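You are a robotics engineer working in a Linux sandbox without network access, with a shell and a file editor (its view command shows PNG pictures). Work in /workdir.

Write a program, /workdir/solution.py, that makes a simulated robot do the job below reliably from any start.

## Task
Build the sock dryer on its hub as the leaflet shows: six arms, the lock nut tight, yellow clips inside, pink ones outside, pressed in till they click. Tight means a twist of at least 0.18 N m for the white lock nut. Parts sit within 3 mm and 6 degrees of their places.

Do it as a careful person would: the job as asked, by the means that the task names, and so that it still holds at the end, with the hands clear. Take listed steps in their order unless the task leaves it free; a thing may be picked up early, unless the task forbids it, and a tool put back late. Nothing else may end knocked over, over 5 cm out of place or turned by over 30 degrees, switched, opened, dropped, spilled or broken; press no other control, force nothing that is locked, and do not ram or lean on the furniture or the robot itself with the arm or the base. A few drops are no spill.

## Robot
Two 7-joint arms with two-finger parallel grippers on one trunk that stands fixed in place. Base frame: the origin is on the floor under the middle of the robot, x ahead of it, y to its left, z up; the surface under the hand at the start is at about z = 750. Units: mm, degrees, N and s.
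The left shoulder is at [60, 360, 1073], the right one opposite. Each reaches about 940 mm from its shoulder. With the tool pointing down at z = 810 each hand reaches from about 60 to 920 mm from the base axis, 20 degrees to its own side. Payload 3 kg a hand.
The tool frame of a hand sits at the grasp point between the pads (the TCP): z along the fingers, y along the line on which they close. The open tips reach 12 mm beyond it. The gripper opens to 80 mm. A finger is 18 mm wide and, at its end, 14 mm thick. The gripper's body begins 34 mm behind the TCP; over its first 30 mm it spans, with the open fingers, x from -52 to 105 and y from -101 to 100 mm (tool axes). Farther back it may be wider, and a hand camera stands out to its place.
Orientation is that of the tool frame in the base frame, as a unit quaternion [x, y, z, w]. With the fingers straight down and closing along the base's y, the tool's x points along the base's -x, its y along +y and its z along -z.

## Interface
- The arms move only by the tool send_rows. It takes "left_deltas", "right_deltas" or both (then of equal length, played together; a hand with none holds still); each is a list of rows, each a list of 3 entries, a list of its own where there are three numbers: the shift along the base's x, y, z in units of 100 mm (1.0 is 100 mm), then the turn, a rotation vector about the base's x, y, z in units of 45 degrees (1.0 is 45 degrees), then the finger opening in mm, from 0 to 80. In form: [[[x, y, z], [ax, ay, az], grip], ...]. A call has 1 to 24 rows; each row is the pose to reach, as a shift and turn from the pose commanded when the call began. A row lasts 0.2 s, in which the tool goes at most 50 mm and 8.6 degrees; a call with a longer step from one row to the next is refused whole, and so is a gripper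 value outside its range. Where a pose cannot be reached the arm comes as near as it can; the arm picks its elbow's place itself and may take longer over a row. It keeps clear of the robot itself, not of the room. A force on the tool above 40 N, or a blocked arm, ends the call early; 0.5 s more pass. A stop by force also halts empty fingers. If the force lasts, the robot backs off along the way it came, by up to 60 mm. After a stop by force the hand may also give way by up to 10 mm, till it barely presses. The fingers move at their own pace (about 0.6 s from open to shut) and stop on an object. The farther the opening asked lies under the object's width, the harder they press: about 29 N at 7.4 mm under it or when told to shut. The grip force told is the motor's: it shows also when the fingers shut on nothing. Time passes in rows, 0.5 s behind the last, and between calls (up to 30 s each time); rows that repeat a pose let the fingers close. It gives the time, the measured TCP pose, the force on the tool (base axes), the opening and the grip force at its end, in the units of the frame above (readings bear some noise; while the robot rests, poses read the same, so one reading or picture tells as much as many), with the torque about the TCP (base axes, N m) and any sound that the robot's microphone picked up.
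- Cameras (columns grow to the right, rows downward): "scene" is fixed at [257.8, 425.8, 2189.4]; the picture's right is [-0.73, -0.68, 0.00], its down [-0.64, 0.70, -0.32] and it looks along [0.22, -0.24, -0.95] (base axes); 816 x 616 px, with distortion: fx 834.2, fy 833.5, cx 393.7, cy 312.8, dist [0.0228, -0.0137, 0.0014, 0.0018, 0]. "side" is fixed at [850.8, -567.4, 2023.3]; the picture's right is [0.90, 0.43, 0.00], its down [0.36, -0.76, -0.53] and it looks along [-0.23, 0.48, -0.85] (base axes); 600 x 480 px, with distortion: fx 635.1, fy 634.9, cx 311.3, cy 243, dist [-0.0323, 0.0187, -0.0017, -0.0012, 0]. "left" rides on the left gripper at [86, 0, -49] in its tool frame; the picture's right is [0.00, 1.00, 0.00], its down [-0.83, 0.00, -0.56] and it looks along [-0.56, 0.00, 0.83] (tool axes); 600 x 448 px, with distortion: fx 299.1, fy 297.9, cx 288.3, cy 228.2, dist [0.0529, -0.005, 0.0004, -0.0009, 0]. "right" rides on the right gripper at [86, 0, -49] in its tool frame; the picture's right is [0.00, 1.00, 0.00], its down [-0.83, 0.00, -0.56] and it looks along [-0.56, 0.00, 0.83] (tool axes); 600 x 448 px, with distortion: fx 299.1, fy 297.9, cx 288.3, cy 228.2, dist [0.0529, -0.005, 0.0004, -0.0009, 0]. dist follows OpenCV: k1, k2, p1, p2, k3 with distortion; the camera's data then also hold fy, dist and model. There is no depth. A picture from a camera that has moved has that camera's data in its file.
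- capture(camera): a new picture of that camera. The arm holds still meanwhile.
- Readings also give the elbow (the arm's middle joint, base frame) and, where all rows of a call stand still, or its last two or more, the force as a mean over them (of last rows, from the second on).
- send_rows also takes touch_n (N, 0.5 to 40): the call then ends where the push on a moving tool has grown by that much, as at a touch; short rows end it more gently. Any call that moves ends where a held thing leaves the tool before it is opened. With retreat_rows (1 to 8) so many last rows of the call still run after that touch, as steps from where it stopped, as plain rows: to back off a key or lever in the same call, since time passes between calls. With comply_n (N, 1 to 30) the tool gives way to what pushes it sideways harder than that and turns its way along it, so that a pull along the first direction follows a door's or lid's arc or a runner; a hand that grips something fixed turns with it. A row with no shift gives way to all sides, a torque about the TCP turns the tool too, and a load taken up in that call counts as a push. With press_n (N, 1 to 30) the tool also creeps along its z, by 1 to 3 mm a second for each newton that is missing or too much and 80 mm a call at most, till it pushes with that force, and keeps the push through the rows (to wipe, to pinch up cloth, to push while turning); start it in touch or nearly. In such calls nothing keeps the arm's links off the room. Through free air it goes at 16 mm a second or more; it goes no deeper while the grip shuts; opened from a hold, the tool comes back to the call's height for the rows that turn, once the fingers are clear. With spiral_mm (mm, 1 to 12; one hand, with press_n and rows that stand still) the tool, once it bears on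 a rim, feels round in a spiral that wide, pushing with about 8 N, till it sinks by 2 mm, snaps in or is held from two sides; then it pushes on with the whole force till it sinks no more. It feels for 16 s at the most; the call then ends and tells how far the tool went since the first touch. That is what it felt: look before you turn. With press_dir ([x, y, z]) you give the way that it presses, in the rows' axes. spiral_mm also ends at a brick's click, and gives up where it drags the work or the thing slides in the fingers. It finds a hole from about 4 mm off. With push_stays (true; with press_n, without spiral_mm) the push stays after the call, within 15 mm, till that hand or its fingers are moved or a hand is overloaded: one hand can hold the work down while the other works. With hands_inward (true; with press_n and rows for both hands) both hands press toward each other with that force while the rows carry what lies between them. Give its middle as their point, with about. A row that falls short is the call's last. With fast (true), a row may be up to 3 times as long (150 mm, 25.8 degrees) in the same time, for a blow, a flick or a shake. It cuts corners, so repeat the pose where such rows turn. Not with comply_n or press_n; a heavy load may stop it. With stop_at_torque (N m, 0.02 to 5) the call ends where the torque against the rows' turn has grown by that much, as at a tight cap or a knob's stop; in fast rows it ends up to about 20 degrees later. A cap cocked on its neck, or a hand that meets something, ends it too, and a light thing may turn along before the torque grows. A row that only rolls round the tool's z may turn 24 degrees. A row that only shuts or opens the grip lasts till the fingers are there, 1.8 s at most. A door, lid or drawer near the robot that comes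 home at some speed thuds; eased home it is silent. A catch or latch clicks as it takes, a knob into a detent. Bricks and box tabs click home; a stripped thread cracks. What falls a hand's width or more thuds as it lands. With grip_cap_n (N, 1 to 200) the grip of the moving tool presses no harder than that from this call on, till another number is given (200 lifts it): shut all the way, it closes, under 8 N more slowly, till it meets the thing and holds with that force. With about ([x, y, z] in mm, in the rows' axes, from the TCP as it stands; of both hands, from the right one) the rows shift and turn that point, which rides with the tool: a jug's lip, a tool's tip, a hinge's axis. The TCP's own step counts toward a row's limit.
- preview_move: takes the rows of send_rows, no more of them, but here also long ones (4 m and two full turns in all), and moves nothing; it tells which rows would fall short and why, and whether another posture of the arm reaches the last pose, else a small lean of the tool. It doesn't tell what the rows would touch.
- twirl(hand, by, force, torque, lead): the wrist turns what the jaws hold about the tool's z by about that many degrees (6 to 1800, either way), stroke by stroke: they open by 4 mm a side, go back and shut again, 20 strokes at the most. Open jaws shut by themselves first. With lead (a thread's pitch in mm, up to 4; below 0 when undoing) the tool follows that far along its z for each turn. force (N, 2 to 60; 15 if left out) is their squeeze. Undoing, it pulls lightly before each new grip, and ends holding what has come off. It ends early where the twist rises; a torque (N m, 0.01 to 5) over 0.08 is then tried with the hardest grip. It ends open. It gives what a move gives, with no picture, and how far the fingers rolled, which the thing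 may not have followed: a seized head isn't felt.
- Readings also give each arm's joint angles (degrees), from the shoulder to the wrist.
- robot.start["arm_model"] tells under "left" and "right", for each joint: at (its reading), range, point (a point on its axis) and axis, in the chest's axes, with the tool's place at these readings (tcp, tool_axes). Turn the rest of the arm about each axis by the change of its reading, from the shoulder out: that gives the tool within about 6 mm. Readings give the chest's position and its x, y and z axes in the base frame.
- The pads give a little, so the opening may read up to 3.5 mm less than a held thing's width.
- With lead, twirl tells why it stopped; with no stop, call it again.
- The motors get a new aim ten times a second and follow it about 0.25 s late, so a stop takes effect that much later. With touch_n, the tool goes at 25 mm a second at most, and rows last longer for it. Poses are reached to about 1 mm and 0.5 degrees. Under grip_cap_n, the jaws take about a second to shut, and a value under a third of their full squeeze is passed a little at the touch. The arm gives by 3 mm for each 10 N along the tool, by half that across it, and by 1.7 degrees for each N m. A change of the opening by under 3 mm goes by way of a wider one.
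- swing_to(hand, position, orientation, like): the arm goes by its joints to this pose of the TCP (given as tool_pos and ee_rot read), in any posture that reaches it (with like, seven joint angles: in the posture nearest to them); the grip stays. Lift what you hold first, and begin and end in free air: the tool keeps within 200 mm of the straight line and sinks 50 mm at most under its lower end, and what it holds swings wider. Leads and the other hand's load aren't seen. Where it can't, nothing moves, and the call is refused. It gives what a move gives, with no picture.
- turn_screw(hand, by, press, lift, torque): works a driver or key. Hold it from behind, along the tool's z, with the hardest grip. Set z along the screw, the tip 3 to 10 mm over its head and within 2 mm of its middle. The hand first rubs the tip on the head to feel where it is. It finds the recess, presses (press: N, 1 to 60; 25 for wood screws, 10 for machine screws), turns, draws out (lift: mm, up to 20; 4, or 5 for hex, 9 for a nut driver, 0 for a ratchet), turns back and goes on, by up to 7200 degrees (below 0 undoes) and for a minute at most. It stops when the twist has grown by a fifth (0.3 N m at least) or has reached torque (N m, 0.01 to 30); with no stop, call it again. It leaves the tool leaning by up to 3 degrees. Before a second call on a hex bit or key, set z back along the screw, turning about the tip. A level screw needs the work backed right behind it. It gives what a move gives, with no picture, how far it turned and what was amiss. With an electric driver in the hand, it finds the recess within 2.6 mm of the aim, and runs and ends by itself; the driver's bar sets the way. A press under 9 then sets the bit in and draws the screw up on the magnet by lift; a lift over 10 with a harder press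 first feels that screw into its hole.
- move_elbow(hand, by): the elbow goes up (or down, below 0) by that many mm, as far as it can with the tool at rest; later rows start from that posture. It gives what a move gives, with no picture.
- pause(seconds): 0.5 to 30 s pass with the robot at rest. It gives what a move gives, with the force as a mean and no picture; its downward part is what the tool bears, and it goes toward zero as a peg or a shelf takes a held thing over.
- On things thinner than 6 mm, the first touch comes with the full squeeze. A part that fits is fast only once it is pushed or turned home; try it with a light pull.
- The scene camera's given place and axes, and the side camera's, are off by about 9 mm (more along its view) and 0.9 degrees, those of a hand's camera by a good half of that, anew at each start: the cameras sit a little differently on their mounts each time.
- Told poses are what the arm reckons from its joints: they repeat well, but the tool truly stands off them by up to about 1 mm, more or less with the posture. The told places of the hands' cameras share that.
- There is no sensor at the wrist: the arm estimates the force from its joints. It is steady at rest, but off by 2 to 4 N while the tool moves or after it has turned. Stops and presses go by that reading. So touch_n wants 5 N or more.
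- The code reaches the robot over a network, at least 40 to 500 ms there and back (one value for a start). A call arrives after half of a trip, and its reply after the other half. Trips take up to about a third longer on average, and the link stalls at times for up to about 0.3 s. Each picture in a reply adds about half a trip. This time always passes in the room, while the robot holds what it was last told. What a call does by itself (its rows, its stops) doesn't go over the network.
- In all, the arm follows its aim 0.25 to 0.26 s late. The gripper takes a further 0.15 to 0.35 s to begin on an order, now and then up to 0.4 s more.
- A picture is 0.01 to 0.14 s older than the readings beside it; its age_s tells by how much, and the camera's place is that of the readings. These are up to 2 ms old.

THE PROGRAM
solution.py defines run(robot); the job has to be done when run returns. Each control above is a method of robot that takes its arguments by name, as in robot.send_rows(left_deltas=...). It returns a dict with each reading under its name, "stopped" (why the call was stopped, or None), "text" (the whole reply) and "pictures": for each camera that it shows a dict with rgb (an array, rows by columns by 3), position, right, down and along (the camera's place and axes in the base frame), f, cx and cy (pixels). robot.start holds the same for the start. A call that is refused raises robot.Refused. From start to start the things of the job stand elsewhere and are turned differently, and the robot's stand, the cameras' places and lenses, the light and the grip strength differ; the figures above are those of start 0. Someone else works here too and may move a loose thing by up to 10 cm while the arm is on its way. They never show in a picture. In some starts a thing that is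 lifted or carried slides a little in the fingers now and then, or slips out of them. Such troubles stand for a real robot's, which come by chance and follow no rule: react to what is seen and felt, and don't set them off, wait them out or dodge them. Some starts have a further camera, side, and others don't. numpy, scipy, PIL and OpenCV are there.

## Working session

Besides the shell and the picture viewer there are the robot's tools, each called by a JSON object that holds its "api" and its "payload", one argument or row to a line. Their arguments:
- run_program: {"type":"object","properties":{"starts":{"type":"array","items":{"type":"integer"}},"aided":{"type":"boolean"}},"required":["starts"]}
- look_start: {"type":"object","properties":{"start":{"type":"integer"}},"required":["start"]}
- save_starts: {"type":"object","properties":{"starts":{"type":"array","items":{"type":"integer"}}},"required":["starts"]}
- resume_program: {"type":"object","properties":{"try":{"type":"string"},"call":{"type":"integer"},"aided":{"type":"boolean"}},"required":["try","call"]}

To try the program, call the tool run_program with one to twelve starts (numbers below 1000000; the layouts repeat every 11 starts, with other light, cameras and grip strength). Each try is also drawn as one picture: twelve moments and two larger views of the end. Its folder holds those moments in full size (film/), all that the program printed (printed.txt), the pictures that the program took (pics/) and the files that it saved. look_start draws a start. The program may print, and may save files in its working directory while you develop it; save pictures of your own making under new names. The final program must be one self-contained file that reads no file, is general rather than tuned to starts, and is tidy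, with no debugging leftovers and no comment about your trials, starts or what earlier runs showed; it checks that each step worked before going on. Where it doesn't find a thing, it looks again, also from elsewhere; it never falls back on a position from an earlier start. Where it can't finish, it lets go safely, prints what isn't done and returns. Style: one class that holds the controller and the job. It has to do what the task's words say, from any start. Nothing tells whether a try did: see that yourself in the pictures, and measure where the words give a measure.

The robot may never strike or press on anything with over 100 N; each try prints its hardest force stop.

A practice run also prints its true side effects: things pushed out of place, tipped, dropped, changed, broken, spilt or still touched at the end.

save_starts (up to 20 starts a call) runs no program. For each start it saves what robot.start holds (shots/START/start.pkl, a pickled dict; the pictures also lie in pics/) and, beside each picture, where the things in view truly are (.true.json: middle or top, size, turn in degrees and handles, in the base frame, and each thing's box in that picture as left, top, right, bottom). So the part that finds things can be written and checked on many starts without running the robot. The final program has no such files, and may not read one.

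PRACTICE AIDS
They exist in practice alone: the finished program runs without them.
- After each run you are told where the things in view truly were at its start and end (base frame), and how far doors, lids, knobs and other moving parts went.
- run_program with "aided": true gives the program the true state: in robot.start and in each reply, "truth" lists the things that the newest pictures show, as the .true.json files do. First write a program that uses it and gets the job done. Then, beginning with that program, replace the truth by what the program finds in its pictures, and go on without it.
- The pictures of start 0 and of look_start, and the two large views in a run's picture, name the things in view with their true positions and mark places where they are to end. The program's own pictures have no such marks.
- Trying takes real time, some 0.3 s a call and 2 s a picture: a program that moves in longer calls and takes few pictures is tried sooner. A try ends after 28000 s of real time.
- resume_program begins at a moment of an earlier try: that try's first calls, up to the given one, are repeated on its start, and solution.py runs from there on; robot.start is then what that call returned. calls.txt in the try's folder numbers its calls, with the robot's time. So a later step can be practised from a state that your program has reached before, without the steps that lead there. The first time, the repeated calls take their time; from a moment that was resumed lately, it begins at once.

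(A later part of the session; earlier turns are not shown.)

```bash
cd /workdir && cat src/c_vision.py src/d_kin.py
```

```text
# ---------------------------------------------------------------- pictures

def make_shot(picture, mount=None):
    """A picture with its camera. mount corrects the told pose of the camera."""
    told = shift(*picture["position"])
    left, _, right = np.linalg.svd(np.array([picture["right"], picture["down"], picture["along"]], float).T)
    told[:3, :3] = left @ right
    rgb = cv2.GaussianBlur(np.asarray(picture["rgb"], np.float32), (0, 0), 0.7)
    return SimpleNamespace(told=told, pose=told if mount is None else told @ mount, rgb=rgb, masks={},
                           focal=np.array([picture["f"], picture.get("fy", picture["f"])], float),
                           centre=np.array([picture["cx"], picture["cy"]], float),
                           dist=np.r_[picture.get("dist", []), np.zeros(5)][:5],
                           hidden=np.zeros(rgb.shape[:2], np.uint8))


def project(shot, points):
    local = (np.asarray(points, float) - shot.pose[:3, 3]) @ shot.pose[:3, :3]
    depth = np.maximum(local[..., 2], 1e-3)
    x, y = np.clip(local[..., 0] / depth, -2, 2), np.clip(local[..., 1] / depth, -2, 2)
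    k1, k2, p1, p2, k3 = shot.dist
    r = np.minimum(x * x + y * y, 2.5)
    gain = 1 + r * (k1 + r * (k2 + r * k3))
    bent = [x * gain + 2 * p1 * x * y + p2 * (r + 2 * x * x), y * gain + p1 * (r + 2 * y * y) + 2 * p2 * x * y]
    return np.stack(bent, -1) * shot.focal + shot.centre


def sample(image, pixels, outside=0):
    """The image at a list or a grid of pixels."""
    grid = np.asarray(pixels, np.float32)
    if grid.ndim == 2:
        return sample(image, grid[None], outside)[0] if len(grid) else np.zeros((0,) + image.shape[2:])
    return cv2.remap(image, grid, None, cv2.INTER_LINEAR, borderValue=outside)


def silhouette(shot, shape, pose, grow=0):
    mask = np.zeros(shot.hidden.shape, np.uint8)
    for corners in shape.solids:
        points = apply(pose, corners)
        ahead = (points - shot.pose[:3, 3]) @ shot.pose[:3, 2] > 5
        if ahead.sum() > 2:
            hull = cv2.convexHull((project(shot, points[ahead]) * 8).astype(np.int32))
            cv2.fillConvexPoly(mask, hull, 1, shift=3)
    return cv2.dilate(mask, np.ones((2 * grow + 1,) * 2, np.uint8)) if grow else mask


def match_edges(shot, shape, pose, reach, colour=None):
    """Looks across each visible edge for its place in the picture, up to reach pixels away.

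    With a colour it takes only the outline and looks for the end of that colour's mask."""
    index, outline = visible_edges(shape, apply(inverse(pose), shot.pose[:3, 3]))
    if colour:
        index = index[outline]
    points = apply(pose, shape.points[index])
    pixels = project(shot, points)
    keep = np.all((pixels > 6) & (pixels < np.array(shot.hidden.shape[::-1]) - 7), 1)
    keep &= sample(shot.hidden, pixels, 1) == 0
    index, points, pixels = index[keep], points[keep], pixels[keep]
    along = unit(project(shot, points + 0.2 * shape.along[index] @ pose[:3, :3].T) - pixels)
    across = along[:, ::-1] * [1, -1]
    outward = project(shot, points + 0.2 * (shape.first + shape.second)[index] @ pose[:3, :3].T) - pixels
    across[(across * outward).sum(1) < 0] *= -1
    found = SimpleNamespace(shot=shot, points=shape.points[index], across=across, pixels=pixels, weight=np.zeros(0))
    if not len(index):
        return found
    steps = np.arange(-reach - 1.5, reach + 1.6, 0.5)
    grid = pixels[:, None] + steps[None, :, None] * across[:, None]
    image = shot.masks[colour] if colour else shot.rgb
    profile = sum(sample(image, grid + side * along[:, None]) for side in (-0.8, 0.8)) / 2
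    slope = profile[:, :-2] - profile[:, 2:]
    slope = (slope[:, :-2] + 2 * slope[:, 1:-1] + slope[:, 2:]) / 4
    strength = np.maximum(slope, 0) * 60 if colour else np.linalg.norm(slope, axis=2)
    before, middle, after = strength[:, :-2], strength[:, 1:-1], strength[:, 2:]
    steps = steps[3:-3]
    merit = np.where((middle >= before) & (middle > after) & (middle > 3.5),
                     np.sqrt(middle) * np.exp(-0.5 * (steps / reach) ** 2), 0)
    at = np.arange(len(index)), merit.argmax(1)
    bend = np.minimum(before[at] - 2 * middle[at] + after[at], -1e-6)
    offset = steps[at[1]] + np.clip(0.25 * (before[at] - after[at]) / bend, -0.25, 0.25)
    found.pixels = pixels + offset[:, None] * across
    found.weight = np.where(merit[at] > 0, np.minimum(middle[at] / 15, 1), 0)
    return found


def misfit(found, pose):
    return ((project(found.shot, apply(pose, found.points)) - found.pixels) * found.across).sum(1)


def improve(residuals, weight, guess, spread, scale, rounds=2):
    """Robust Gauss-Newton steps; spread is how far each unknown is expected to lie from zero."""
    prior = 1 / np.asarray(spread, float) ** 2
    for _ in range(rounds):
        error = residuals(guess)
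        slopes = np.array([residuals(guess + step) - error for step in 0.01 * np.eye(len(guess))]) / 0.01
        weighted = slopes * weight / (1 + (error / scale) ** 2)
        guess = guess - np.linalg.solve(weighted @ slopes.T + np.diag(prior), weighted @ error + prior * guess)
    return guess


def fit(shots, shape, pose, frame, spread, colour=None, coarse=(), fine=(3, 2, 2)):
    """Moves a shape along and about the axes of frame till its edges lie on those of the pictures.

    Returns the pose and the share of its edges that the pictures confirm."""
    rest, change = inverse(frame) @ pose, np.zeros(6)
    for reach, mask in [(reach, colour) for reach in coarse] + [(reach, None) for reach in fine]:
        found = [match_edges(shot, shape, frame @ from_vector(change) @ rest, reach, mask) for shot in shots]
        weight = np.concatenate([each.weight for each in found])
        if len(weight) < 12:
            return pose, 0.0

        def residuals(vector):
            moved = frame @ from_vector(vector) @ rest
            return np.concatenate([misfit(each, moved) for each in found])

        change = improve(residuals, weight, change, spread, reach / 3)
    agreement = np.exp(-0.5 * (residuals(change) / 0.8) ** 2) * (weight > 0)
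    return frame @ from_vector(change) @ rest, float(agreement.mean())


def tints(shot):
    """Logarithms of red and of blue over green, which shade and exposure hardly change."""
    red, green, blue = np.log(shot.rgb + 3).transpose(2, 0, 1)
    return red - green, blue - green


def colour_cast(shot):
    """The camera's colour cast, told by the wood and by the bench's mat."""
    red, blue = tints(shot)
    lit = (shot.rgb[..., 1] > 40) & (shot.rgb.max(2) < 250)
    wood = lit & (red > 0.1) & (red < 0.4) & (blue < -0.22) & (blue > -0.65)
    mat = lit & (red < -0.55) & (np.abs(blue + 0.05) < 0.17)
    return np.array([np.median(red[wood]) - 0.225 if wood.sum() > 3000 else np.nan,
                     np.median(blue[mat]) + 0.035 if mat.sum() > 15000 else np.nan])


def add_masks(shot, cast):
    red, blue = (tint - offset for tint, offset in zip(tints(shot), cast))
    bright = shot.rgb.max(2)
    masks = {"wood": (red > 0.1) & (red < 0.45) & (blue < -0.2) & (blue > -0.7),
             "mat": (red < -0.25) & (blue < 0.025) & (blue > -0.2),
             "teal": (red < -0.5) & (blue > 0.025) & (blue < 0.22) & (bright > 20),
             "white": (np.abs(red) < 0.12) & (np.abs(blue) < 0.16) & (bright > 55),
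             "yellow": (red > 0) & (red < 0.36) & (blue < -0.42 - 1.2 * red) & (blue < -0.6) & (bright > 25),
             "pink": (red > 0.36) & (blue > -0.08) & (bright > 30)}
    shot.masks = {name: mask.astype(np.float32) for name, mask in masks.items()}


def coverage(shot, shape, pose, colour):
    """Of a shape's silhouette: the share in view, the share of that in colour, and the colour round it."""
    pixels = project(shot, apply(pose, shape.points))
    in_view = float(np.mean(sample(shot.hidden, pixels, 1) == 0))
    if in_view == 0:
        return 0.0, 0.0, 1.0
    inside = silhouette(shot, shape, pose)
    around = cv2.dilate(inside, np.ones((9, 9), np.uint8)) - cv2.dilate(inside, np.ones((3, 3), np.uint8))
    shares = [cv2.mean(shot.masks[colour], area & ~shot.hidden)[0] for area in (inside, around)]
    return in_view, *shares


def sight_lines(shot, pixels):
    matrix = np.array([[shot.focal[0], 0, shot.centre[0]], [0, shot.focal[1], shot.centre[1]], [0, 0, 1]])
    flat = cv2.undistortPoints(np.asarray(pixels, float).reshape(-1, 1, 2), matrix, shot.dist)[:, 0]
    return unit(np.c_[flat, np.ones(len(flat))]) @ shot.pose[:3, :3].T


def ground(shot, pixels, z):
    """Where the sight lines of pixels meet the level z, at most 2.5 m away."""
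    rays = sight_lines(shot, pixels)
    length = np.minimum((z - shot.pose[2, 3]) / np.minimum(rays[:, 2], -1e-3), 2500)
    return shot.pose[:3, 3] + rays * length[:, None]


def shadow(shot, shape, pose):
    """The coarse silhouette of a large shape, which may reach behind the camera."""
    rows, columns = shot.hidden.shape
    pixels = np.stack(np.meshgrid(np.arange(1.5, columns, 4), np.arange(1.5, rows, 4)), -1)
    eye = apply(inverse(pose), shot.pose[:3, 3])
    mask = blocked(shape, eye, eye + sight_lines(shot, pixels) @ pose[:3, :3], np.inf).reshape(pixels.shape[:2])
    return cv2.dilate(cv2.resize(mask.astype(np.uint8), (columns, rows)), np.ones((5, 5), np.uint8))


def vote(shots, colour, levels, low, high, size, cell=2.0, most=8):
    """Places between the corners low and high where, seen from above, a bar of this size has the colour.

    Returns (score, pose) pairs, the best first."""
    length, width = size
    half = int((length / 2 + 22) / cell) + 1
    xs, ys = (np.arange(a - half * cell, b + half * cell, cell) for a, b in zip(low[:2], high[:2]))
    grid = np.stack(np.meshgrid(xs, ys, [0.0], indexing="ij"), -1)[:, :, 0]
    evidence = np.zeros(grid.shape[:2] + (2,), np.float32)
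    for shot, z in product(shots, levels):
        pixels = project(shot, grid + [0, 0, z])
        known = sample(shot.hidden, pixels, 1) == 0
        evidence += np.dstack([sample(shot.masks[colour], pixels) * known, known]) / len(levels)
    dx, dy = np.mgrid[-half:half + 1, -half:half + 1] * cell
    yaws = np.arange(0, 180, 7.5) if length > width else [0.0]
    scores = []
    for yaw in np.radians(yaws):
        along, across = dx * np.cos(yaw) + dy * np.sin(yaw), dy * np.cos(yaw) - dx * np.sin(yaw)
        distance = np.hypot(np.maximum(np.abs(along) - (length - width) / 2, 0), across) - width / 2
        shares = []
        for area in (distance < 0, (distance > 7) & (distance < 20)):
            mean = cv2.filter2D(evidence, -1, (area / area.sum()).astype(np.float32), borderType=cv2.BORDER_CONSTANT)
            shares.append(mean[..., 0] / np.maximum(mean[..., 1] + 0.05, 0.6))
        scores.append(shares[0] - shares[1])
    best, which = np.max(scores, 0), np.argmax(scores, 0)
    places = []
    while len(places) < most and best.max() > 0.3:
        at = np.unravel_index(best.argmax(), best.shape)
        pose = shift(*grid[at][:2], np.mean(levels)) @ turn("z", yaws[which[at]])
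        places.append((float(best[at]), pose))
        local = apply(inverse(pose), grid)
        best[np.hypot(np.maximum(np.abs(local[..., 0]) - 0.6 * (length - width), 0), local[..., 1]) < width + 8] = 0
    return places


def slot_yaw(shot, centre):
    """The direction of one of the hub's slots, which are darker than the wedges between them."""
    angles = np.radians(np.arange(0, 360, 2.0))
    circle = np.c_[np.cos(angles), np.sin(angles), np.zeros(len(angles))]
    brightness = sum(sample(shot.rgb, project(shot, centre + radius * circle))[:, 2] for radius in (26, 30, 34, 38))
    return np.degrees(np.angle(-(brightness * np.exp(6j * angles)).sum())) / 6


def find_leaflet(shots, jig):
    """The leaflet's pose: white along the border of its face, the mat before and beside its foot."""
    paper = np.vstack([leaflet_face(np.linspace(-200, 200, 11), (8, 25)), leaflet_face((-203, 203), (50, 90, 140))])
    mat = np.vstack([box((-10, -25), np.linspace(-200, 200, 11), [0]), box((-2, 5, 12), (-232, 232), [0])])
    yaw, out, aside, best = 0.0, 290.0, 0.0, 0.0
    foot = shift(*jig[:3, 3]) @ shift(z=-JIG_HEIGHT)
    for yaws, outs, asides in ((np.arange(-48, 49, 4), np.arange(-130, 131, 10), np.arange(-240, 241, 20)),
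                               (np.arange(-4, 4.1, 1), np.arange(-12, 13, 3), np.arange(-40, 41, 5))):
        offsets = box(out + outs, aside + asides, [0])
        for angle in yaw + yaws:
            score = 0
            for colour, points in (("white", paper), ("mat", mat)):
                places = apply(foot @ turn("z", angle), offsets[:, None] + points)
                votes = seen = 0
                for shot in shots:
                    pixels = project(shot, places)
                    known = sample(shot.hidden, pixels, 1) == 0
                    votes, seen = votes + known * (2 * sample(shot.masks[colour], pixels) - 1), seen + known
                score = score + (votes / np.maximum(seen, 1)).mean(1) / 2
            if score.max() > best:
                best, yaw, (out, aside, _) = score.max(), angle, offsets[score.argmax()]
    return foot @ turn("z", yaw) @ shift(out, aside), float(best)



def stand_places(shots):
    """Places where the pictures show a wooden disc with the mat round it, the likeliest first."""
    level = TABLE_Z + JIG_HEIGHT
    plain = [SimpleNamespace(**{**vars(shot), "hidden": (shot.masks["wood"] + shot.masks["mat"] == 0).astype(np.uint8)})
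             for shot in shots]
    places = []
    for score, pose in vote(plain, "wood", [level], (300, -350), (850, 350), (305, 305), 5, 4):
        around = apply(pose, ring(JIG_RADIUS + 30, 0, sides=72))
        mat = np.max([sample(shot.masks["mat"], project(shot, around)) for shot in shots], 0).mean()
        if mat > 0.3:
            places.append((score + mat, pose[:3, 3]))
    return [place for _, place in sorted(places, key=lambda each: -each[0])]


def find_hub(shot, near, spread):
    """The pose of the stand with the hub as one picture shows it, or None."""
    for _, pose in vote([shot], "white", [near[2] + 10], near - spread, near + spread, (84, 84), 1.5, 2):
        pose = shift(z=-10) @ pose @ turn("z", slot_yaw(shot, pose[:3, 3] + [0, 0, 4]))
        pose, _ = fit([shot], HUB, pose, pose, (5, 5, 5, 0.1, 0.1, 5), fine=(6, 4, 2))
        pose, agreement = fit([shot], JIG, pose, pose, (5, 5, 5, 0.7, 0.7, 5), fine=(6, 4, 2, 2))
        if agreement > 0.62:
            return pose
    return None


def told_mount(tools, cameras):
    """Where the robot reckons the camera on the hand, and by how much its told places stand off that."""
    tools, cameras = np.array(tools), np.array(cameras)
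    terms = np.vstack([np.c_[tool[:3, :3], np.eye(3)] for tool in tools] + [0.2 * np.eye(6)[3:]])
    solution = np.linalg.lstsq(terms, np.r_[(cameras - tools)[:, :3, 3].ravel(), 0, 0, 0], rcond=None)[0]
    mount = shift(*solution[:3])
    mount[:3, :3] = Rotation.from_matrix((inverse(tools) @ cameras)[:, :3, :3]).mean().as_matrix()
    return mount, solution[3:]


def true_mount(found, correction, jig):
    """The camera's offset from its told pose, and the stand's pose, from edges found in several pictures."""
    def posed(vector):
        for each, sag in zip(found, vector[12:].reshape(-1, 3)):
            each.shot.pose = shift(*sag) @ correction @ each.shot.told @ from_vector(vector[:6])
        return jig @ from_vector(vector[6:12])

    def residuals(vector):
        pose = posed(vector)
        return np.concatenate([misfit(each, pose) for each in found])

    spread = [5, 5, 5, 0.6, 0.6, 0.6, 30, 30, 0.1, 0.02, 0.02, 10] + [0.06] * 3 * len(found)
    guess = np.zeros(len(spread))
    for scale in (30, 1, 0.6):
        guess = improve(residuals, np.concatenate([each.weight for each in found]), guess, spread, scale, 3)
        found = [match_edges(each.shot, JIG, posed(guess), 2) for each in found]
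    return from_vector(guess[:6]), jig @ shift(*guess[6:9]) @ turn("z", guess[11])


def refit(shot, kind, guesses, spread, frame=None, coarse=(8, 5, 3)):
    """The best fit of a part from several first guesses: its pose, and a score from 0 to 1."""
    best = guesses[0], 0.0
    for guess in guesses:
        about = shift(*apply(guess, kind.middle)) if frame is None else frame
        pose, agreement = fit([shot], kind.shape, guess, about, spread, kind.colour, coarse, (2, 2))
        score = agreement * coverage(shot, kind.shape, pose, kind.colour)[1]
        if score > best[1]:
            best = pose, score
    return best


def guess_poses(shot, kind, floor, unexplained):
    """For each place where the unexplained colour suggests a part on this floor, the poses to try."""
    _, labels, stats, _ = cv2.connectedComponentsWithStats(unexplained)
    for label in 1 + np.flatnonzero((stats[1:, 4] > 60) & (stats[1:, 4] < 60000)):
        pixels = np.argwhere(labels == label)[::5, ::-1]
        points = ground(shot, pixels, floor + kind.stands + kind.middle[2])
        distance = np.median(np.linalg.norm(points - shot.pose[:3, 3], axis=1))
        if distance > SIGHT or stats[label, 4] * (distance / shot.focal[0]) ** 2 < 0.4 * np.prod(kind.size):
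            continue
        levels = floor + kind.stands + kind.middle[2] * np.array([0.3, 0.8, 1.3, 1.8])
        low, high = np.percentile(points, [1, 99], axis=0)
        if max(high - low) < 400:
            for _, place in vote([shot], kind.colour, levels, low, high, kind.size, most=2 * kind.count):
                yield [shift(*place[:2, 3], floor + kind.stands) @ turn("z", bearing(place[:, 0]) + yaw)
                       for yaw in kind.yaws]

# ---------------------------------------------------------------- the robot's arms

def make_chain(start, hand):
    model = start["arm_model"][hand]
    chest, tool = shift(*start["chest position"]), shift(*model["tcp"])
    chest[:3, :3], tool[:3, :3] = np.transpose(start["chest axes"]), np.transpose(model["tool_axes"])
    return SimpleNamespace(at=np.array(model["at"]), limits=np.array(model["range"]), tool=chest @ tool,
                           points=apply(chest, model["point"]), axes=unit(model["axis"] @ chest[:3, :3].T))


def forward(chain, joints):
    """Tool axes, tool place, joint places and joint axes for each row of joint angles."""
    rotation, offset = np.tile(np.eye(3), (len(joints), 1, 1)), np.zeros((len(joints), 3))
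    points, axes = [], []
    for point, axis, angles in zip(chain.points, chain.axes, np.radians(joints - chain.at).T):
        points.append(rotation @ point + offset)
        axes.append(rotation @ axis)
        cross, angles = np.cross(np.eye(3), axis), angles[:, None, None]
        rotation = rotation @ (np.eye(3) + np.sin(angles) * cross + (1 - np.cos(angles)) * (cross @ cross))
        offset = points[-1] - rotation @ point
    return rotation @ chain.tool[:3, :3], rotation @ chain.tool[:3, 3] + offset, np.stack(points, 1), np.stack(axes, 1)


def heading(pose):
    """The turn about the vertical of a tool that points more or less down."""
    return np.degrees(np.arctan2(-pose[..., 1, 0] - pose[..., 0, 1], pose[..., 1, 1] - pose[..., 0, 0]))


def postures(chain, poses, spare=1.0):
    """Joint angles for tool poses, elbow up, and which of them are reached with room to spare."""
    poses = np.array(poses)
    low = chain.limits[:, 0] + [5, 5, 5, 28, 5, 5, 5] + spare * np.array([5, 5, 5, 16, 5, 8, 18])
    high = chain.limits[:, 1] - 5 - spare * np.array([5, 5, 5, 3, 5, 8, 18])
    sense, middle = np.sign(chain.axes[0, 2]), chain.limits[6].mean()
    wrist = poses[:, :3, 3] - 200 * poses[:, :3, 2] - chain.points[0]
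    around = np.degrees(np.arctan2(wrist[:, 1], wrist[:, 0]))
    joints = np.tile([0.0, 25, 0, 105, 0, 50, 0], (len(poses), 1))
    joints[:, 0], joints[:, 6] = sense * around, middle + wrap(sense * (around - heading(poses)) - middle)
    for step in range(24):
        axes, place, points, directions = forward(chain, joints)
        twist = np.cross(axes, poses[:, :3, :3], axis=1).sum(2) / 2
        error = np.c_[(poses[:, :3, 3] - place) / 300, twist]
        slopes = np.concatenate([np.cross(directions, place[:, None] - points) / 300, directions], 2)
        pull = np.diag([0, 0, 0.05 if step < 14 else 0, 0, 0, 0, 0])
        change = np.linalg.solve(slopes @ slopes.transpose(0, 2, 1) + pull + 0.002 * np.eye(7),
                                 slopes @ error[..., None] - (np.radians(joints) @ pull)[..., None])[..., 0]
        change /= np.maximum(np.abs(change).max(1, keepdims=True) / 0.4, 1)
        joints = np.clip(joints + np.degrees(change), low, high)
    aligned = np.einsum("nij,nij->n", axes, poses[:, :3, :3]) > 2.99
    return joints, aligned & (np.linalg.norm(error, axis=1) < 0.002) & (np.abs(joints[:, 2]) < 25)


def between(a, b, share, yaw=None):
    """A pose part of the way from a to b; with yaw, the tool turns that far about the vertical."""
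    spin = yaw or 0.0
    lean = to_vector(inverse(turn("z", spin) @ a) @ b)[3:]
    pose = turn("z", spin * share) @ a @ from_vector(np.r_[0, 0, 0, lean * share])
    pose[:3, 3] = a[:3, 3] + (b[:3, 3] - a[:3, 3]) * share
    return pose


def box_distance(points, boxes):
    """The least distance from points to boxes; below zero if one lies inside."""
    if not len(points):
        return np.inf
    beyond = np.maximum(boxes[:, :1] - points, points - boxes[:, 1:])
    return float((np.linalg.norm(np.maximum(beyond, 0), axis=2) + np.minimum(beyond.max(2), 0)).min())



def box_corners(boxes):
    """The eight corners of each box."""
    return boxes[:, :1] + box((0, 1), (0, 1), (0, 1)) * (boxes[:, 1:] - boxes[:, :1])


def shares(distance, angle, pace=45.0):
    """How much of a move is done after each row; a longer one begins and ends at half speed."""
    count = int(np.ceil(max(distance / pace, angle / 7.4)))
    return np.r_[(np.arange(count) + 0.5) / count, 1] if count > 1 else [1.0]


def within_reach(chain, pose):
    """The pose, drawn toward the shoulder till the arm need not be stretched for it."""
    _, shoulder, _, elbow, _, wrist, flange = chain.points
    span = np.linalg.norm(elbow - shoulder) + np.linalg.norm(wrist - elbow) - 8
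    for _ in range(3):
        out = apply(pose, (0, 0, (wrist - chain.tool[:3, 3]) @ chain.tool[:3, 2])) - shoulder
        along = out @ pose[:3, 2]
        across = np.linalg.norm(out - along * pose[:3, 2]) - np.linalg.norm(np.cross(flange - wrist, chain.axes[6]))
        pose = shift(*-max(np.hypot(along, across) - span, 0) * unit(out[:2])) @ pose
    return pose


def limb_centres(chain, joints):
    """Centres of balls of LIMB_RADIUS that cover the wrist and the forearm."""
    _, _, points, axes = forward(chain, joints)
    wrist, back = points[:, 5], unit(points[:, 3] - points[:, 5])
    return np.stack([wrist + along * back + aside * axes[:, 5]
                     for along, aside in ((0, 0), (0, 65), (0, -65), (90, 65), (90, -65), (180, 0), (270, 0))], 1)


def grasps(kind, pose, floor, plain=False):
    """The ways to grip a part that lies at this pose; with plain, only the easy ones.

    Each has the tool's pose, the way out from it, and hold: the part's pose in the shut hand."""
    pitches = (0, 12, -12, 24, -24) + (() if plain else (34, -34, 44, -44))
    for place, sign in product(kind.sites, (1, -1)):
        closing = sign * pose[:3, :3] @ place.axis
        if abs(closing[2]) > 0.55 or (plain and place.cost):
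            continue
        down = unit(closing[2] * closing - [0, 0, 1])
        centre, level = shift(*apply(pose, place.point)), np.eye(4)
        level[:3, :3] = np.c_[np.cross(closing, down), closing, down]
        for pitch, skew in product(pitches, (0,) if plain else place.skews):
            slant, askew = np.radians(np.abs([pitch, skew]))
            opening = min(80, (place.width + place.slack) / np.cos(askew) + (24 - place.play) * np.tan(askew))
            tool = level @ turn("y", pitch) @ inverse(PAD)
            lowest = apply(centre @ tool, box((-9, 9), (-opening / 2 - 14, opening / 2 + 14), [12]))[:, 2].min()
            tool = shift(z=max(9 * (np.cos(slant) + np.sin(slant) - 1), floor + 2.5 - lowest)) @ tool
            shut = centre @ turn("z", np.clip(skew, -place.play, place.play)) @ tool
            tool = centre @ turn("z", skew) @ tool
            yield SimpleNamespace(pose=tool, hold=inverse(shut) @ pose, opening=opening, site=place, skew=skew,
                                  way=-42 * tool[:3, 2] if floor == TABLE_Z else np.array([0, 0, 38.0]),
                                  seats=place.seats and not (kind is KINDS["nut"] and pitch),
                                  cost=place.cost + 0.4 * abs(pitch) + 0.012 * pitch ** 2 + 1.2 * abs(skew))
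```

```bash
cd /workdir && sed -n 1,330p src/e_job.py
```

```text
# ---------------------------------------------------------------- the controller and the job

class SockDryerJob:
    """Drives the two hands, keeps track of the parts and builds the dryer.

    A step that does not work out raises RuntimeError; the job then frees the hands and plans anew."""

    def __init__(self, robot):
        self.robot, self.reading, self.heard = robot, robot.start, ""
        self.jig = self.leaflet = self.latest = None
        self.hands, self.parts, self.seats, self.leads, self.mishaps, self.rack_holes = [], [], [], [], [], []
        for name, side in HANDS.items():
            hand = SimpleNamespace(name=name, chain=make_chain(robot.start, name), grip=80.0, load=None, casts=[],
                                   rest=shift(290, 380 * side, FREE_Z + 120) @ DOWN, parked=False,
                                   offset=np.zeros(3), bias=np.zeros(3), mount=np.eye(4), calibrated=False)
            hand.aim = self.tool(hand)
            hand.camera = inverse(hand.aim) @ make_shot(robot.start["pictures"][name]).told
            self.hands.append(hand)

    # ------------------------------------------------------------ moving

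    def call(self, control, **arguments):
        try:
            self.reading = getattr(self.robot, control)(**arguments)
        except self.robot.Refused as refusal:
            raise RuntimeError(f"{control} was refused: {refusal}") from refusal
        self.heard += str(self.reading.get("heard", ""))

    def tool(self, hand):
        pose = shift(*self.reading[hand.name + "_tool_pos"] + hand.offset)
        pose[:3, :3] = Rotation.from_quat(self.reading[hand.name + "_ee_rot"]).as_matrix()
        return pose

    def force(self, hand):
        return np.array(self.reading[hand.name + "_ft_force"])

    def opening(self, hand):
        return self.reading[hand.name + "_opening"]

    def joints(self, hand):
        return np.array(self.reading[hand.name + "_joint angles"])

    def move(self, hand, *steps, pace=45.0, **options):
        """Plays steps, each a pose to go straight to or an opening. Tells whether it got to the end."""
        rows, pose, grip = [], hand.aim, hand.grip
        for step in steps:
            if np.ndim(step):
                rows += [(between(pose, step, share), grip) for share in shares(*gap(pose, step), pace)]
                pose = step
            else:
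                grip = float(step)
                rows.append((pose, grip))
        for first in range(0, len(rows), 24):
            deltas = [[((pose - hand.aim)[:3, 3] / 100).tolist(), (to_vector(pose @ inverse(hand.aim))[3:] / 45).tolist(),
                       grip] for pose, grip in rows[first:first + 24]]
            self.call("send_rows", **{hand.name + "_deltas": deltas}, **options)
            hand.aim, hand.grip = rows[first:first + 24][-1]
            if self.reading["stopped"] or "out of reach" in self.reading["text"]:
                self.take_stock(hand)
                return False
        return True

    def take_stock(self, hand):
        """Takes the hand as it now stands for the start of the next rows."""
        hand.aim = self.tool(hand)
        squeezing = self.reading[hand.name + "_finger_force"] > 5
        hand.grip = 0.0 if squeezing else float(np.clip(self.opening(hand), 0, 80))

    def travel(self, hand, target, grip=None):
        """Goes to a pose by the lowest way that is clear, the other hand out of the way."""
        if target is not hand.rest:
            self.park(*(other for other in self.hands if other is not hand))
        hand.parked, hand.grip = False, hand.grip if grip is None else float(grip)
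        change = postures(hand.chain, [target], 0)[0][0] - self.joints(hand)
        yaw = np.sign(hand.chain.axes[0, 2]) * (change[0] + change[2] - change[6])
        yaw += wrap(heading(target) - heading(hand.aim) - yaw)
        angle = 1.02 * np.hypot(yaw, 1.3 * gap(turn("z", yaw) @ hand.aim, target)[1])
        cloud, width = self.obstacles(hand.load), max(hand.grip, self.opening(hand))
        for height in np.arange(min(hand.aim[2, 3], target[2, 3], FREE_Z), FREE_Z + 20, 15):
            start, end = (shift(z=max(height - pose[2, 3], 0)) @ pose for pose in (hand.aim, target))
            path = [within_reach(hand.chain, between(start, end, share, yaw))
                    for share in (0, *shares(gap(start, end)[0], angle, 44))]
            if self.leaflet is None or all(self.room(pose, width, cloud, hand.load) > 16 for pose in path):
                break
        arrived = self.move(hand, *path[int(height <= hand.aim[2, 3]):], target)
        self.check_load(hand)
        if not arrived and max(gap(hand.aim, target)) > 3:
            self.mishaps.append((hand.name, target))
            raise RuntimeError(f"the {hand.name} hand did not get through: {self.reading['stopped'] or 'out of reach'}")
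        self.raise_elbow(hand)

    def raise_elbow(self, hand):
        """Undoes the sideways drift of the elbow, which the plans take to be up."""
        joints = np.vstack([postures(hand.chain, [hand.aim], 0)[0], self.joints(hand)])
        best, elbow = forward(hand.chain, joints)[2][:, 3]
        if np.linalg.norm(best - elbow) > 120 and best[2] > elbow[2] + 10:
            self.log("elbow", hand.name, joints.round().tolist(), best - elbow)  #DEV
            self.call("move_elbow", hand=hand.name, by=float(best[2] - elbow[2]))
            self.log("  now", self.joints(hand), np.array(gap(hand.aim, self.tool(hand))))  #DEV

    def park(self, *hands):
        for hand in hands:
            if not hand.parked:
                self.travel(hand, hand.rest)
                hand.parked = True

    def check_load(self, hand):
        """Notices from the fingers that what they held is gone."""
        part = hand.load
        if part and self.opening(hand) < part.width - 8:
            hand.load = None
            self.forget(part, hand.aim[:3, 3])
            raise RuntimeError(f"a {part.kind.name} slipped out of the {hand.name} hand")

    # ------------------------------------------------------------ keeping clear

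    def obstacles(self, *but):
        """Points all over the stand, the leaflet, the parts and the racks under standing clips."""
        clouds, left_out = [np.zeros((1, 3))], {id(part) for part in but}
        if self.leaflet is not None:
            clouds += [apply(self.jig, JIG.cloud), apply(self.leaflet, LEAFLET.cloud)]
        for part in self.parts:
            if id(part) not in left_out:
                clouds.append(apply(part.pose, part.kind.shape.cloud))
                if self.support(part.kind, part.pose) == TABLE_Z + RACK_TOP:
                    clouds.append(apply(part.pose, patch(20, 0, 8)))
        return np.vstack(clouds)

    def headroom(self, points):
        """How far each point lies off the bench, the stand with its legs, and the leaflet."""
        x, y, z = np.moveaxis(apply(inverse(self.jig), points), -1, 0)
        out, faces = np.hypot(x, y) - JIG_RADIUS, LEAFLET.planes[0]
        leaflet = (apply(inverse(self.leaflet), points) @ faces[:, :3].T + faces[:, 3]).max(-1)
        return np.min([z + JIG_HEIGHT, np.max([out, z, -JIG_THICKNESS - z], 0), np.maximum(out + 16, z), leaflet - 10], 0)

    def room(self, pose, opening, cloud, load=None):
        """How near the hand at this pose, or its load, comes to anything; 30 stands for far."""
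        least = 30.0
        bodies = [(pose, hand_boxes(opening))] + ([(pose @ load.hold, load.kind.shape.boxes)] if load else [])
        for frame, boxes in bodies:
            local = (cloud - frame[:3, 3]) @ frame[:3, :3]
            near = np.all((local > boxes.min((0, 1)) - 20) & (local < boxes.max((0, 1)) + 20), 1)
            over = self.headroom(apply(frame, box_corners(boxes))).min(1)
            if frame is pose:
                over[:6] += 8  # fingertips are meant to come close to what a part lies on
            least = min(least, box_distance(local[near], boxes), over.min())
        return least

    def effort(self, hand, poses, ways, openings, cloud, spare=1.0):
        """What it costs to come in to each pose along its way (infinite if it cannot be done), and the joints."""
        joints, reached = postures(hand.chain, poses, spare)
        centres = limb_centres(hand.chain, joints)
        limbs = np.minimum(cKDTree(cloud).query(centres, distance_upper_bound=100)[0], self.headroom(centres)).min(1)
        costs = (0.4 * np.maximum(65 - joints[:, 3], 0) + 0.3 * np.maximum(np.abs(joints[:, 4]) - 50, 0)
                 + 0.3 * np.maximum(np.abs(joints[:, 6] + 35) - 100, 0) + np.maximum(LIMB_RADIUS + 15 - limbs, 0))
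        costs[~reached | (limbs < LIMB_RADIUS)] = np.inf
        for name, pose in self.mishaps:
            apart = np.abs(np.array(poses) - pose) * [1, 1, 1, 0.01]
            costs += 45 * (name == hand.name) * (apart.max((1, 2)) < 0.15)
        for k in np.flatnonzero(np.isfinite(costs)):
            room = 30.0
            for share in np.linspace(0, 1, 1 + int(np.linalg.norm(ways[k]) / 12)):
                room = min(room, self.room(shift(*share * ways[k]) @ poses[k], openings[k], cloud))
                if room < 2 * spare:
                    break
            costs[k] += 4 * max(8 - room, 0) if room >= 2 * spare else np.inf
        return costs, joints

    # ------------------------------------------------------------ looking

    def snap(self, hand):
        """A picture from the hand at rest in free air; its camera's pose also tells the tool's best."""
        shot = make_shot(self.robot.capture(camera=hand.name)["pictures"][hand.name])
        self.place_shot(hand, shot)
        hand.casts.append(colour_cast(shot))
        add_masks(shot, [np.median(each[np.isfinite(each)]) if np.isfinite(each).any() else 0.0
                         for each in np.transpose(hand.casts)])
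        fingers = SimpleNamespace(solids=box_corners(hand_boxes(self.opening(hand))[:6]))
        shot.hidden = shot.fingers = silhouette(shot, fingers, shot.tool, 4 if hand.calibrated else 25)
        if hand.calibrated:
            hand.aim = shot.tool
        self.latest = shot
        return shot

    @staticmethod
    def place_shot(hand, shot):
        told = shift(*hand.offset - hand.bias) @ shot.told
        shot.pose, shot.tool = told @ hand.mount, told @ inverse(hand.camera)

    def views(self, hand, point, distance, pitches=(-20, 0, 15), rolls=(0,)):
        """Costs, joints and tool poses of the views of a point that the hand can take, the best first."""
        ahead = shift(*-apply(hand.camera, (0, 0, distance)))
        leans = list(product(range(0, 360, 30), pitches, rolls))
        poses = [shift(*point) @ turn("z", yaw) @ DOWN @ turn("y", pitch) @ turn("x", roll) @ ahead
                 for yaw, pitch, roll in leans]
        cloud = self.obstacles()
        costs, joints = self.effort(hand, poses, np.zeros((len(poses), 3)), [80] * len(poses), cloud)
        costs += 0.1 * np.abs(joints - self.joints(hand))[:, 6] + 0.3 * np.abs(leans)[:, 1:].sum(1) + 10 * hand.parked
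        return [(costs[k], joints[k], poses[k]) for k in np.argsort(costs)
                if np.isfinite(costs[k]) and self.room(poses[k], 80, cloud) > 20]

    # ------------------------------------------------------------ finding the hub

    def find_jig(self):
        """Looks from high up at the likeliest places of the round stand till one shows the hub."""
        shots = []
        for picture in self.robot.start["pictures"].values():
            shot = make_shot(picture)
            add_masks(shot, np.nan_to_num(colour_cast(shot)))
            shots.append(shot)
        places = stand_places(shots) + list(box((650, 450), (0, 250, -250), [TABLE_Z + JIG_HEIGHT]))
        for place in places:
            hand = self.hands[int(place[1] > 0)]
            for _ in range(2):
                facing = turn("z", bearing(place - hand.chain.points[0]) / 2)
                pose = shift(*place[:2], FREE_Z) @ facing @ shift(-70) @ DOWN
                self.travel(hand, within_reach(hand.chain, pose), 80)
                shot = self.snap(hand)
                nearer = stand_places([shot])
                jig = find_hub(shot, nearer[0] if nearer else place, 60)
                if jig is not None:
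                    self.jig = shift(*jig[:2, 3], TABLE_Z + JIG_HEIGHT) @ turn("z", bearing(jig[:, 0]))
                    shot.pose = self.jig @ inverse(jig) @ shot.pose
                    self.leaflet = find_leaflet([shot, shot] + shots, self.jig)[0]
                    return hand
                if not nearer:
                    break
                place = nearer[0]
        raise RuntimeError("the hub was not found")

    def calibrate(self, hand):
        """Views the hub from several sides to find both it and how the camera truly sits on the hand."""
        views = [view for view in self.views(hand, apply(self.jig, (0, 0, 10)), 195, (-22, 0, 20), (-18, 0, 18))
                 if abs(view[1][6] + 30) < 105]
        chosen = views[:1]
        while 0 < len(chosen) < 4:
            chosen.append(max(views, key=lambda view: min(
                gap(view[2], other[2])[1] + 2 * angle_between(view[2][:3, 2], other[2][:3, 2]) for other in chosen)))
        shots, tools, found = [], [], []
        for _, _, pose in sorted(chosen, key=lambda view: view[1][6]):
            self.travel(hand, pose, 80)
            shot = self.snap(hand)
            jig = find_hub(shot, self.jig[:3, 3], 25)
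            if jig is not None:
                jig = jig @ turn("z", 60 * round((bearing(self.jig[:, 0]) - bearing(jig[:, 0])) / 60))
                shots.append(shot)
                tools.append(self.tool(hand))
                found.append(match_edges(shot, JIG, jig, 2))
        if len(shots) < 3:
            raise RuntimeError(f"the {hand.name} camera does not see the hub well")
        hand.camera, hand.bias = told_mount(tools, [shot.told for shot in shots])
        hand.mount, jig = true_mount(found, shift(*-hand.bias), self.jig)
        if not any(other.calibrated for other in self.hands):
            self.jig = shift(z=self.jig[2, 3] - jig[2, 3]) @ jig
        hand.offset, hand.calibrated = (self.jig - jig)[:3, 3], True
        self.log("calibrated", hand.name, len(shots), to_vector(hand.camera), hand.bias, to_vector(hand.mount), to_vector(jig), hand.offset)  #DEV
        for shot in shots:
            self.place_shot(hand, shot)
        return shots

    # ------------------------------------------------------------ finding the parts

    def loose(self, kind=None):
        return [part for part in self.parts
                if part.seat is None and part.hold is None and (kind is None or part.kind is kind)]

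    def missing(self, kind):
        return kind.count - sum(part.kind is kind for part in self.parts)

    def forget(self, part, place):
        """Takes a part off the list and notes where to look for it."""
        self.parts = [other for other in self.parts if other is not part]
        self.leads.append(np.r_[place[:2], self.floor(place)])

    def floor(self, point):
        on_stand = np.linalg.norm(point[:2] - self.jig[:2, 3]) < JIG_RADIUS and point[2] > self.jig[2, 3] - 5
        return TABLE_Z + JIG_HEIGHT * on_stand

    def cover(self, shot, point, but=None):
        """Marks in a picture what may hide a thing at this point."""
        if not hasattr(shot, "stand"):
            shot.stand, shot.leaflet = shadow(shot, STAND, self.jig), shadow(shot, LEAFLET, self.leaflet)
            shot.hub = silhouette(shot, HUB, self.jig, 2)
        eye = shot.pose[:3, 3]
        shot.hidden = shot.fingers | shot.hub
        if point[2] < self.jig[2, 3]:
            shot.hidden = shot.hidden | shot.stand
        for part in self.parts:
            middle = apply(part.pose, part.kind.middle)
            nearer = np.linalg.norm(middle - eye) < np.linalg.norm(point - eye) - 8 and middle[2] > point[2] - 10
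            if part is not but and angle_between(middle - eye, point - eye) < 45 and (nearer or middle[2] > point[2] + 10):
                shot.hidden = shot.hidden | silhouette(shot, part.kind.shape, part.pose, 2)

    def notice(self, shot):
        """Brings the list of loose parts in line with a picture."""
        eye = shot.pose[:3, 3]
        for part in sorted(self.loose(), key=lambda part: np.linalg.norm(part.pose[:3, 3] - eye)):
            kind, middle = part.kind, apply(part.pose, part.kind.middle)
            distance = np.linalg.norm(middle - eye)
            if distance > SIGHT or angle_between(middle - eye, shot.pose[:3, 2]) > 50:
                continue
            self.cover(shot, middle, part)
            in_view, coloured, _ = coverage(shot, kind.shape, part.pose, kind.colour)
            if in_view < 0.6 or (distance > 1.15 * part.seen_from and coloured > 0.75):
                continue
            pose, score = refit(shot, kind, [part.pose @ turn("z", yaw) for yaw in kind.yaws], FLAT)
            if score < 0.55 or gap(pose, part.pose)[0] > 5: self.log("   again", kind.name, to_vector(pose).round(), "score", score, "view", in_view, "d", round(distance), "moved", np.array(gap(pose, part.pose)))  #DEV
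            if score > 0.5:
                part.pose, part.seen_from = pose, distance
            elif distance < 1.15 * part.seen_from or coloured < 0.4:
                self.forget(part, middle)
        for kind in KINDS.values():
            if self.missing(kind):
                self.discover(shot, kind)

    def discover(self, shot, kind):
        """Adds the parts of a kind that the picture shows and that are not yet known."""
        unexplained = (shot.masks[kind.colour] > 0).astype(np.uint8)
        for part in self.parts:
            unexplained &= 1 - silhouette(shot, part.kind.shape, part.pose, 3)

        def fresh(pose, share):
            middle = apply(pose, kind.middle)
            if (angle_between(shot.pose[:3, 3] - middle, (0, 0, 1)) > 62
                    or cv2.mean(unexplained, silhouette(shot, kind.shape, pose))[0] < 0.6 * share
                    or any(np.linalg.norm(apply(part.pose, part.kind.middle) - middle) < 14 for part in self.parts)):
                return False
            self.cover(shot, middle)
```

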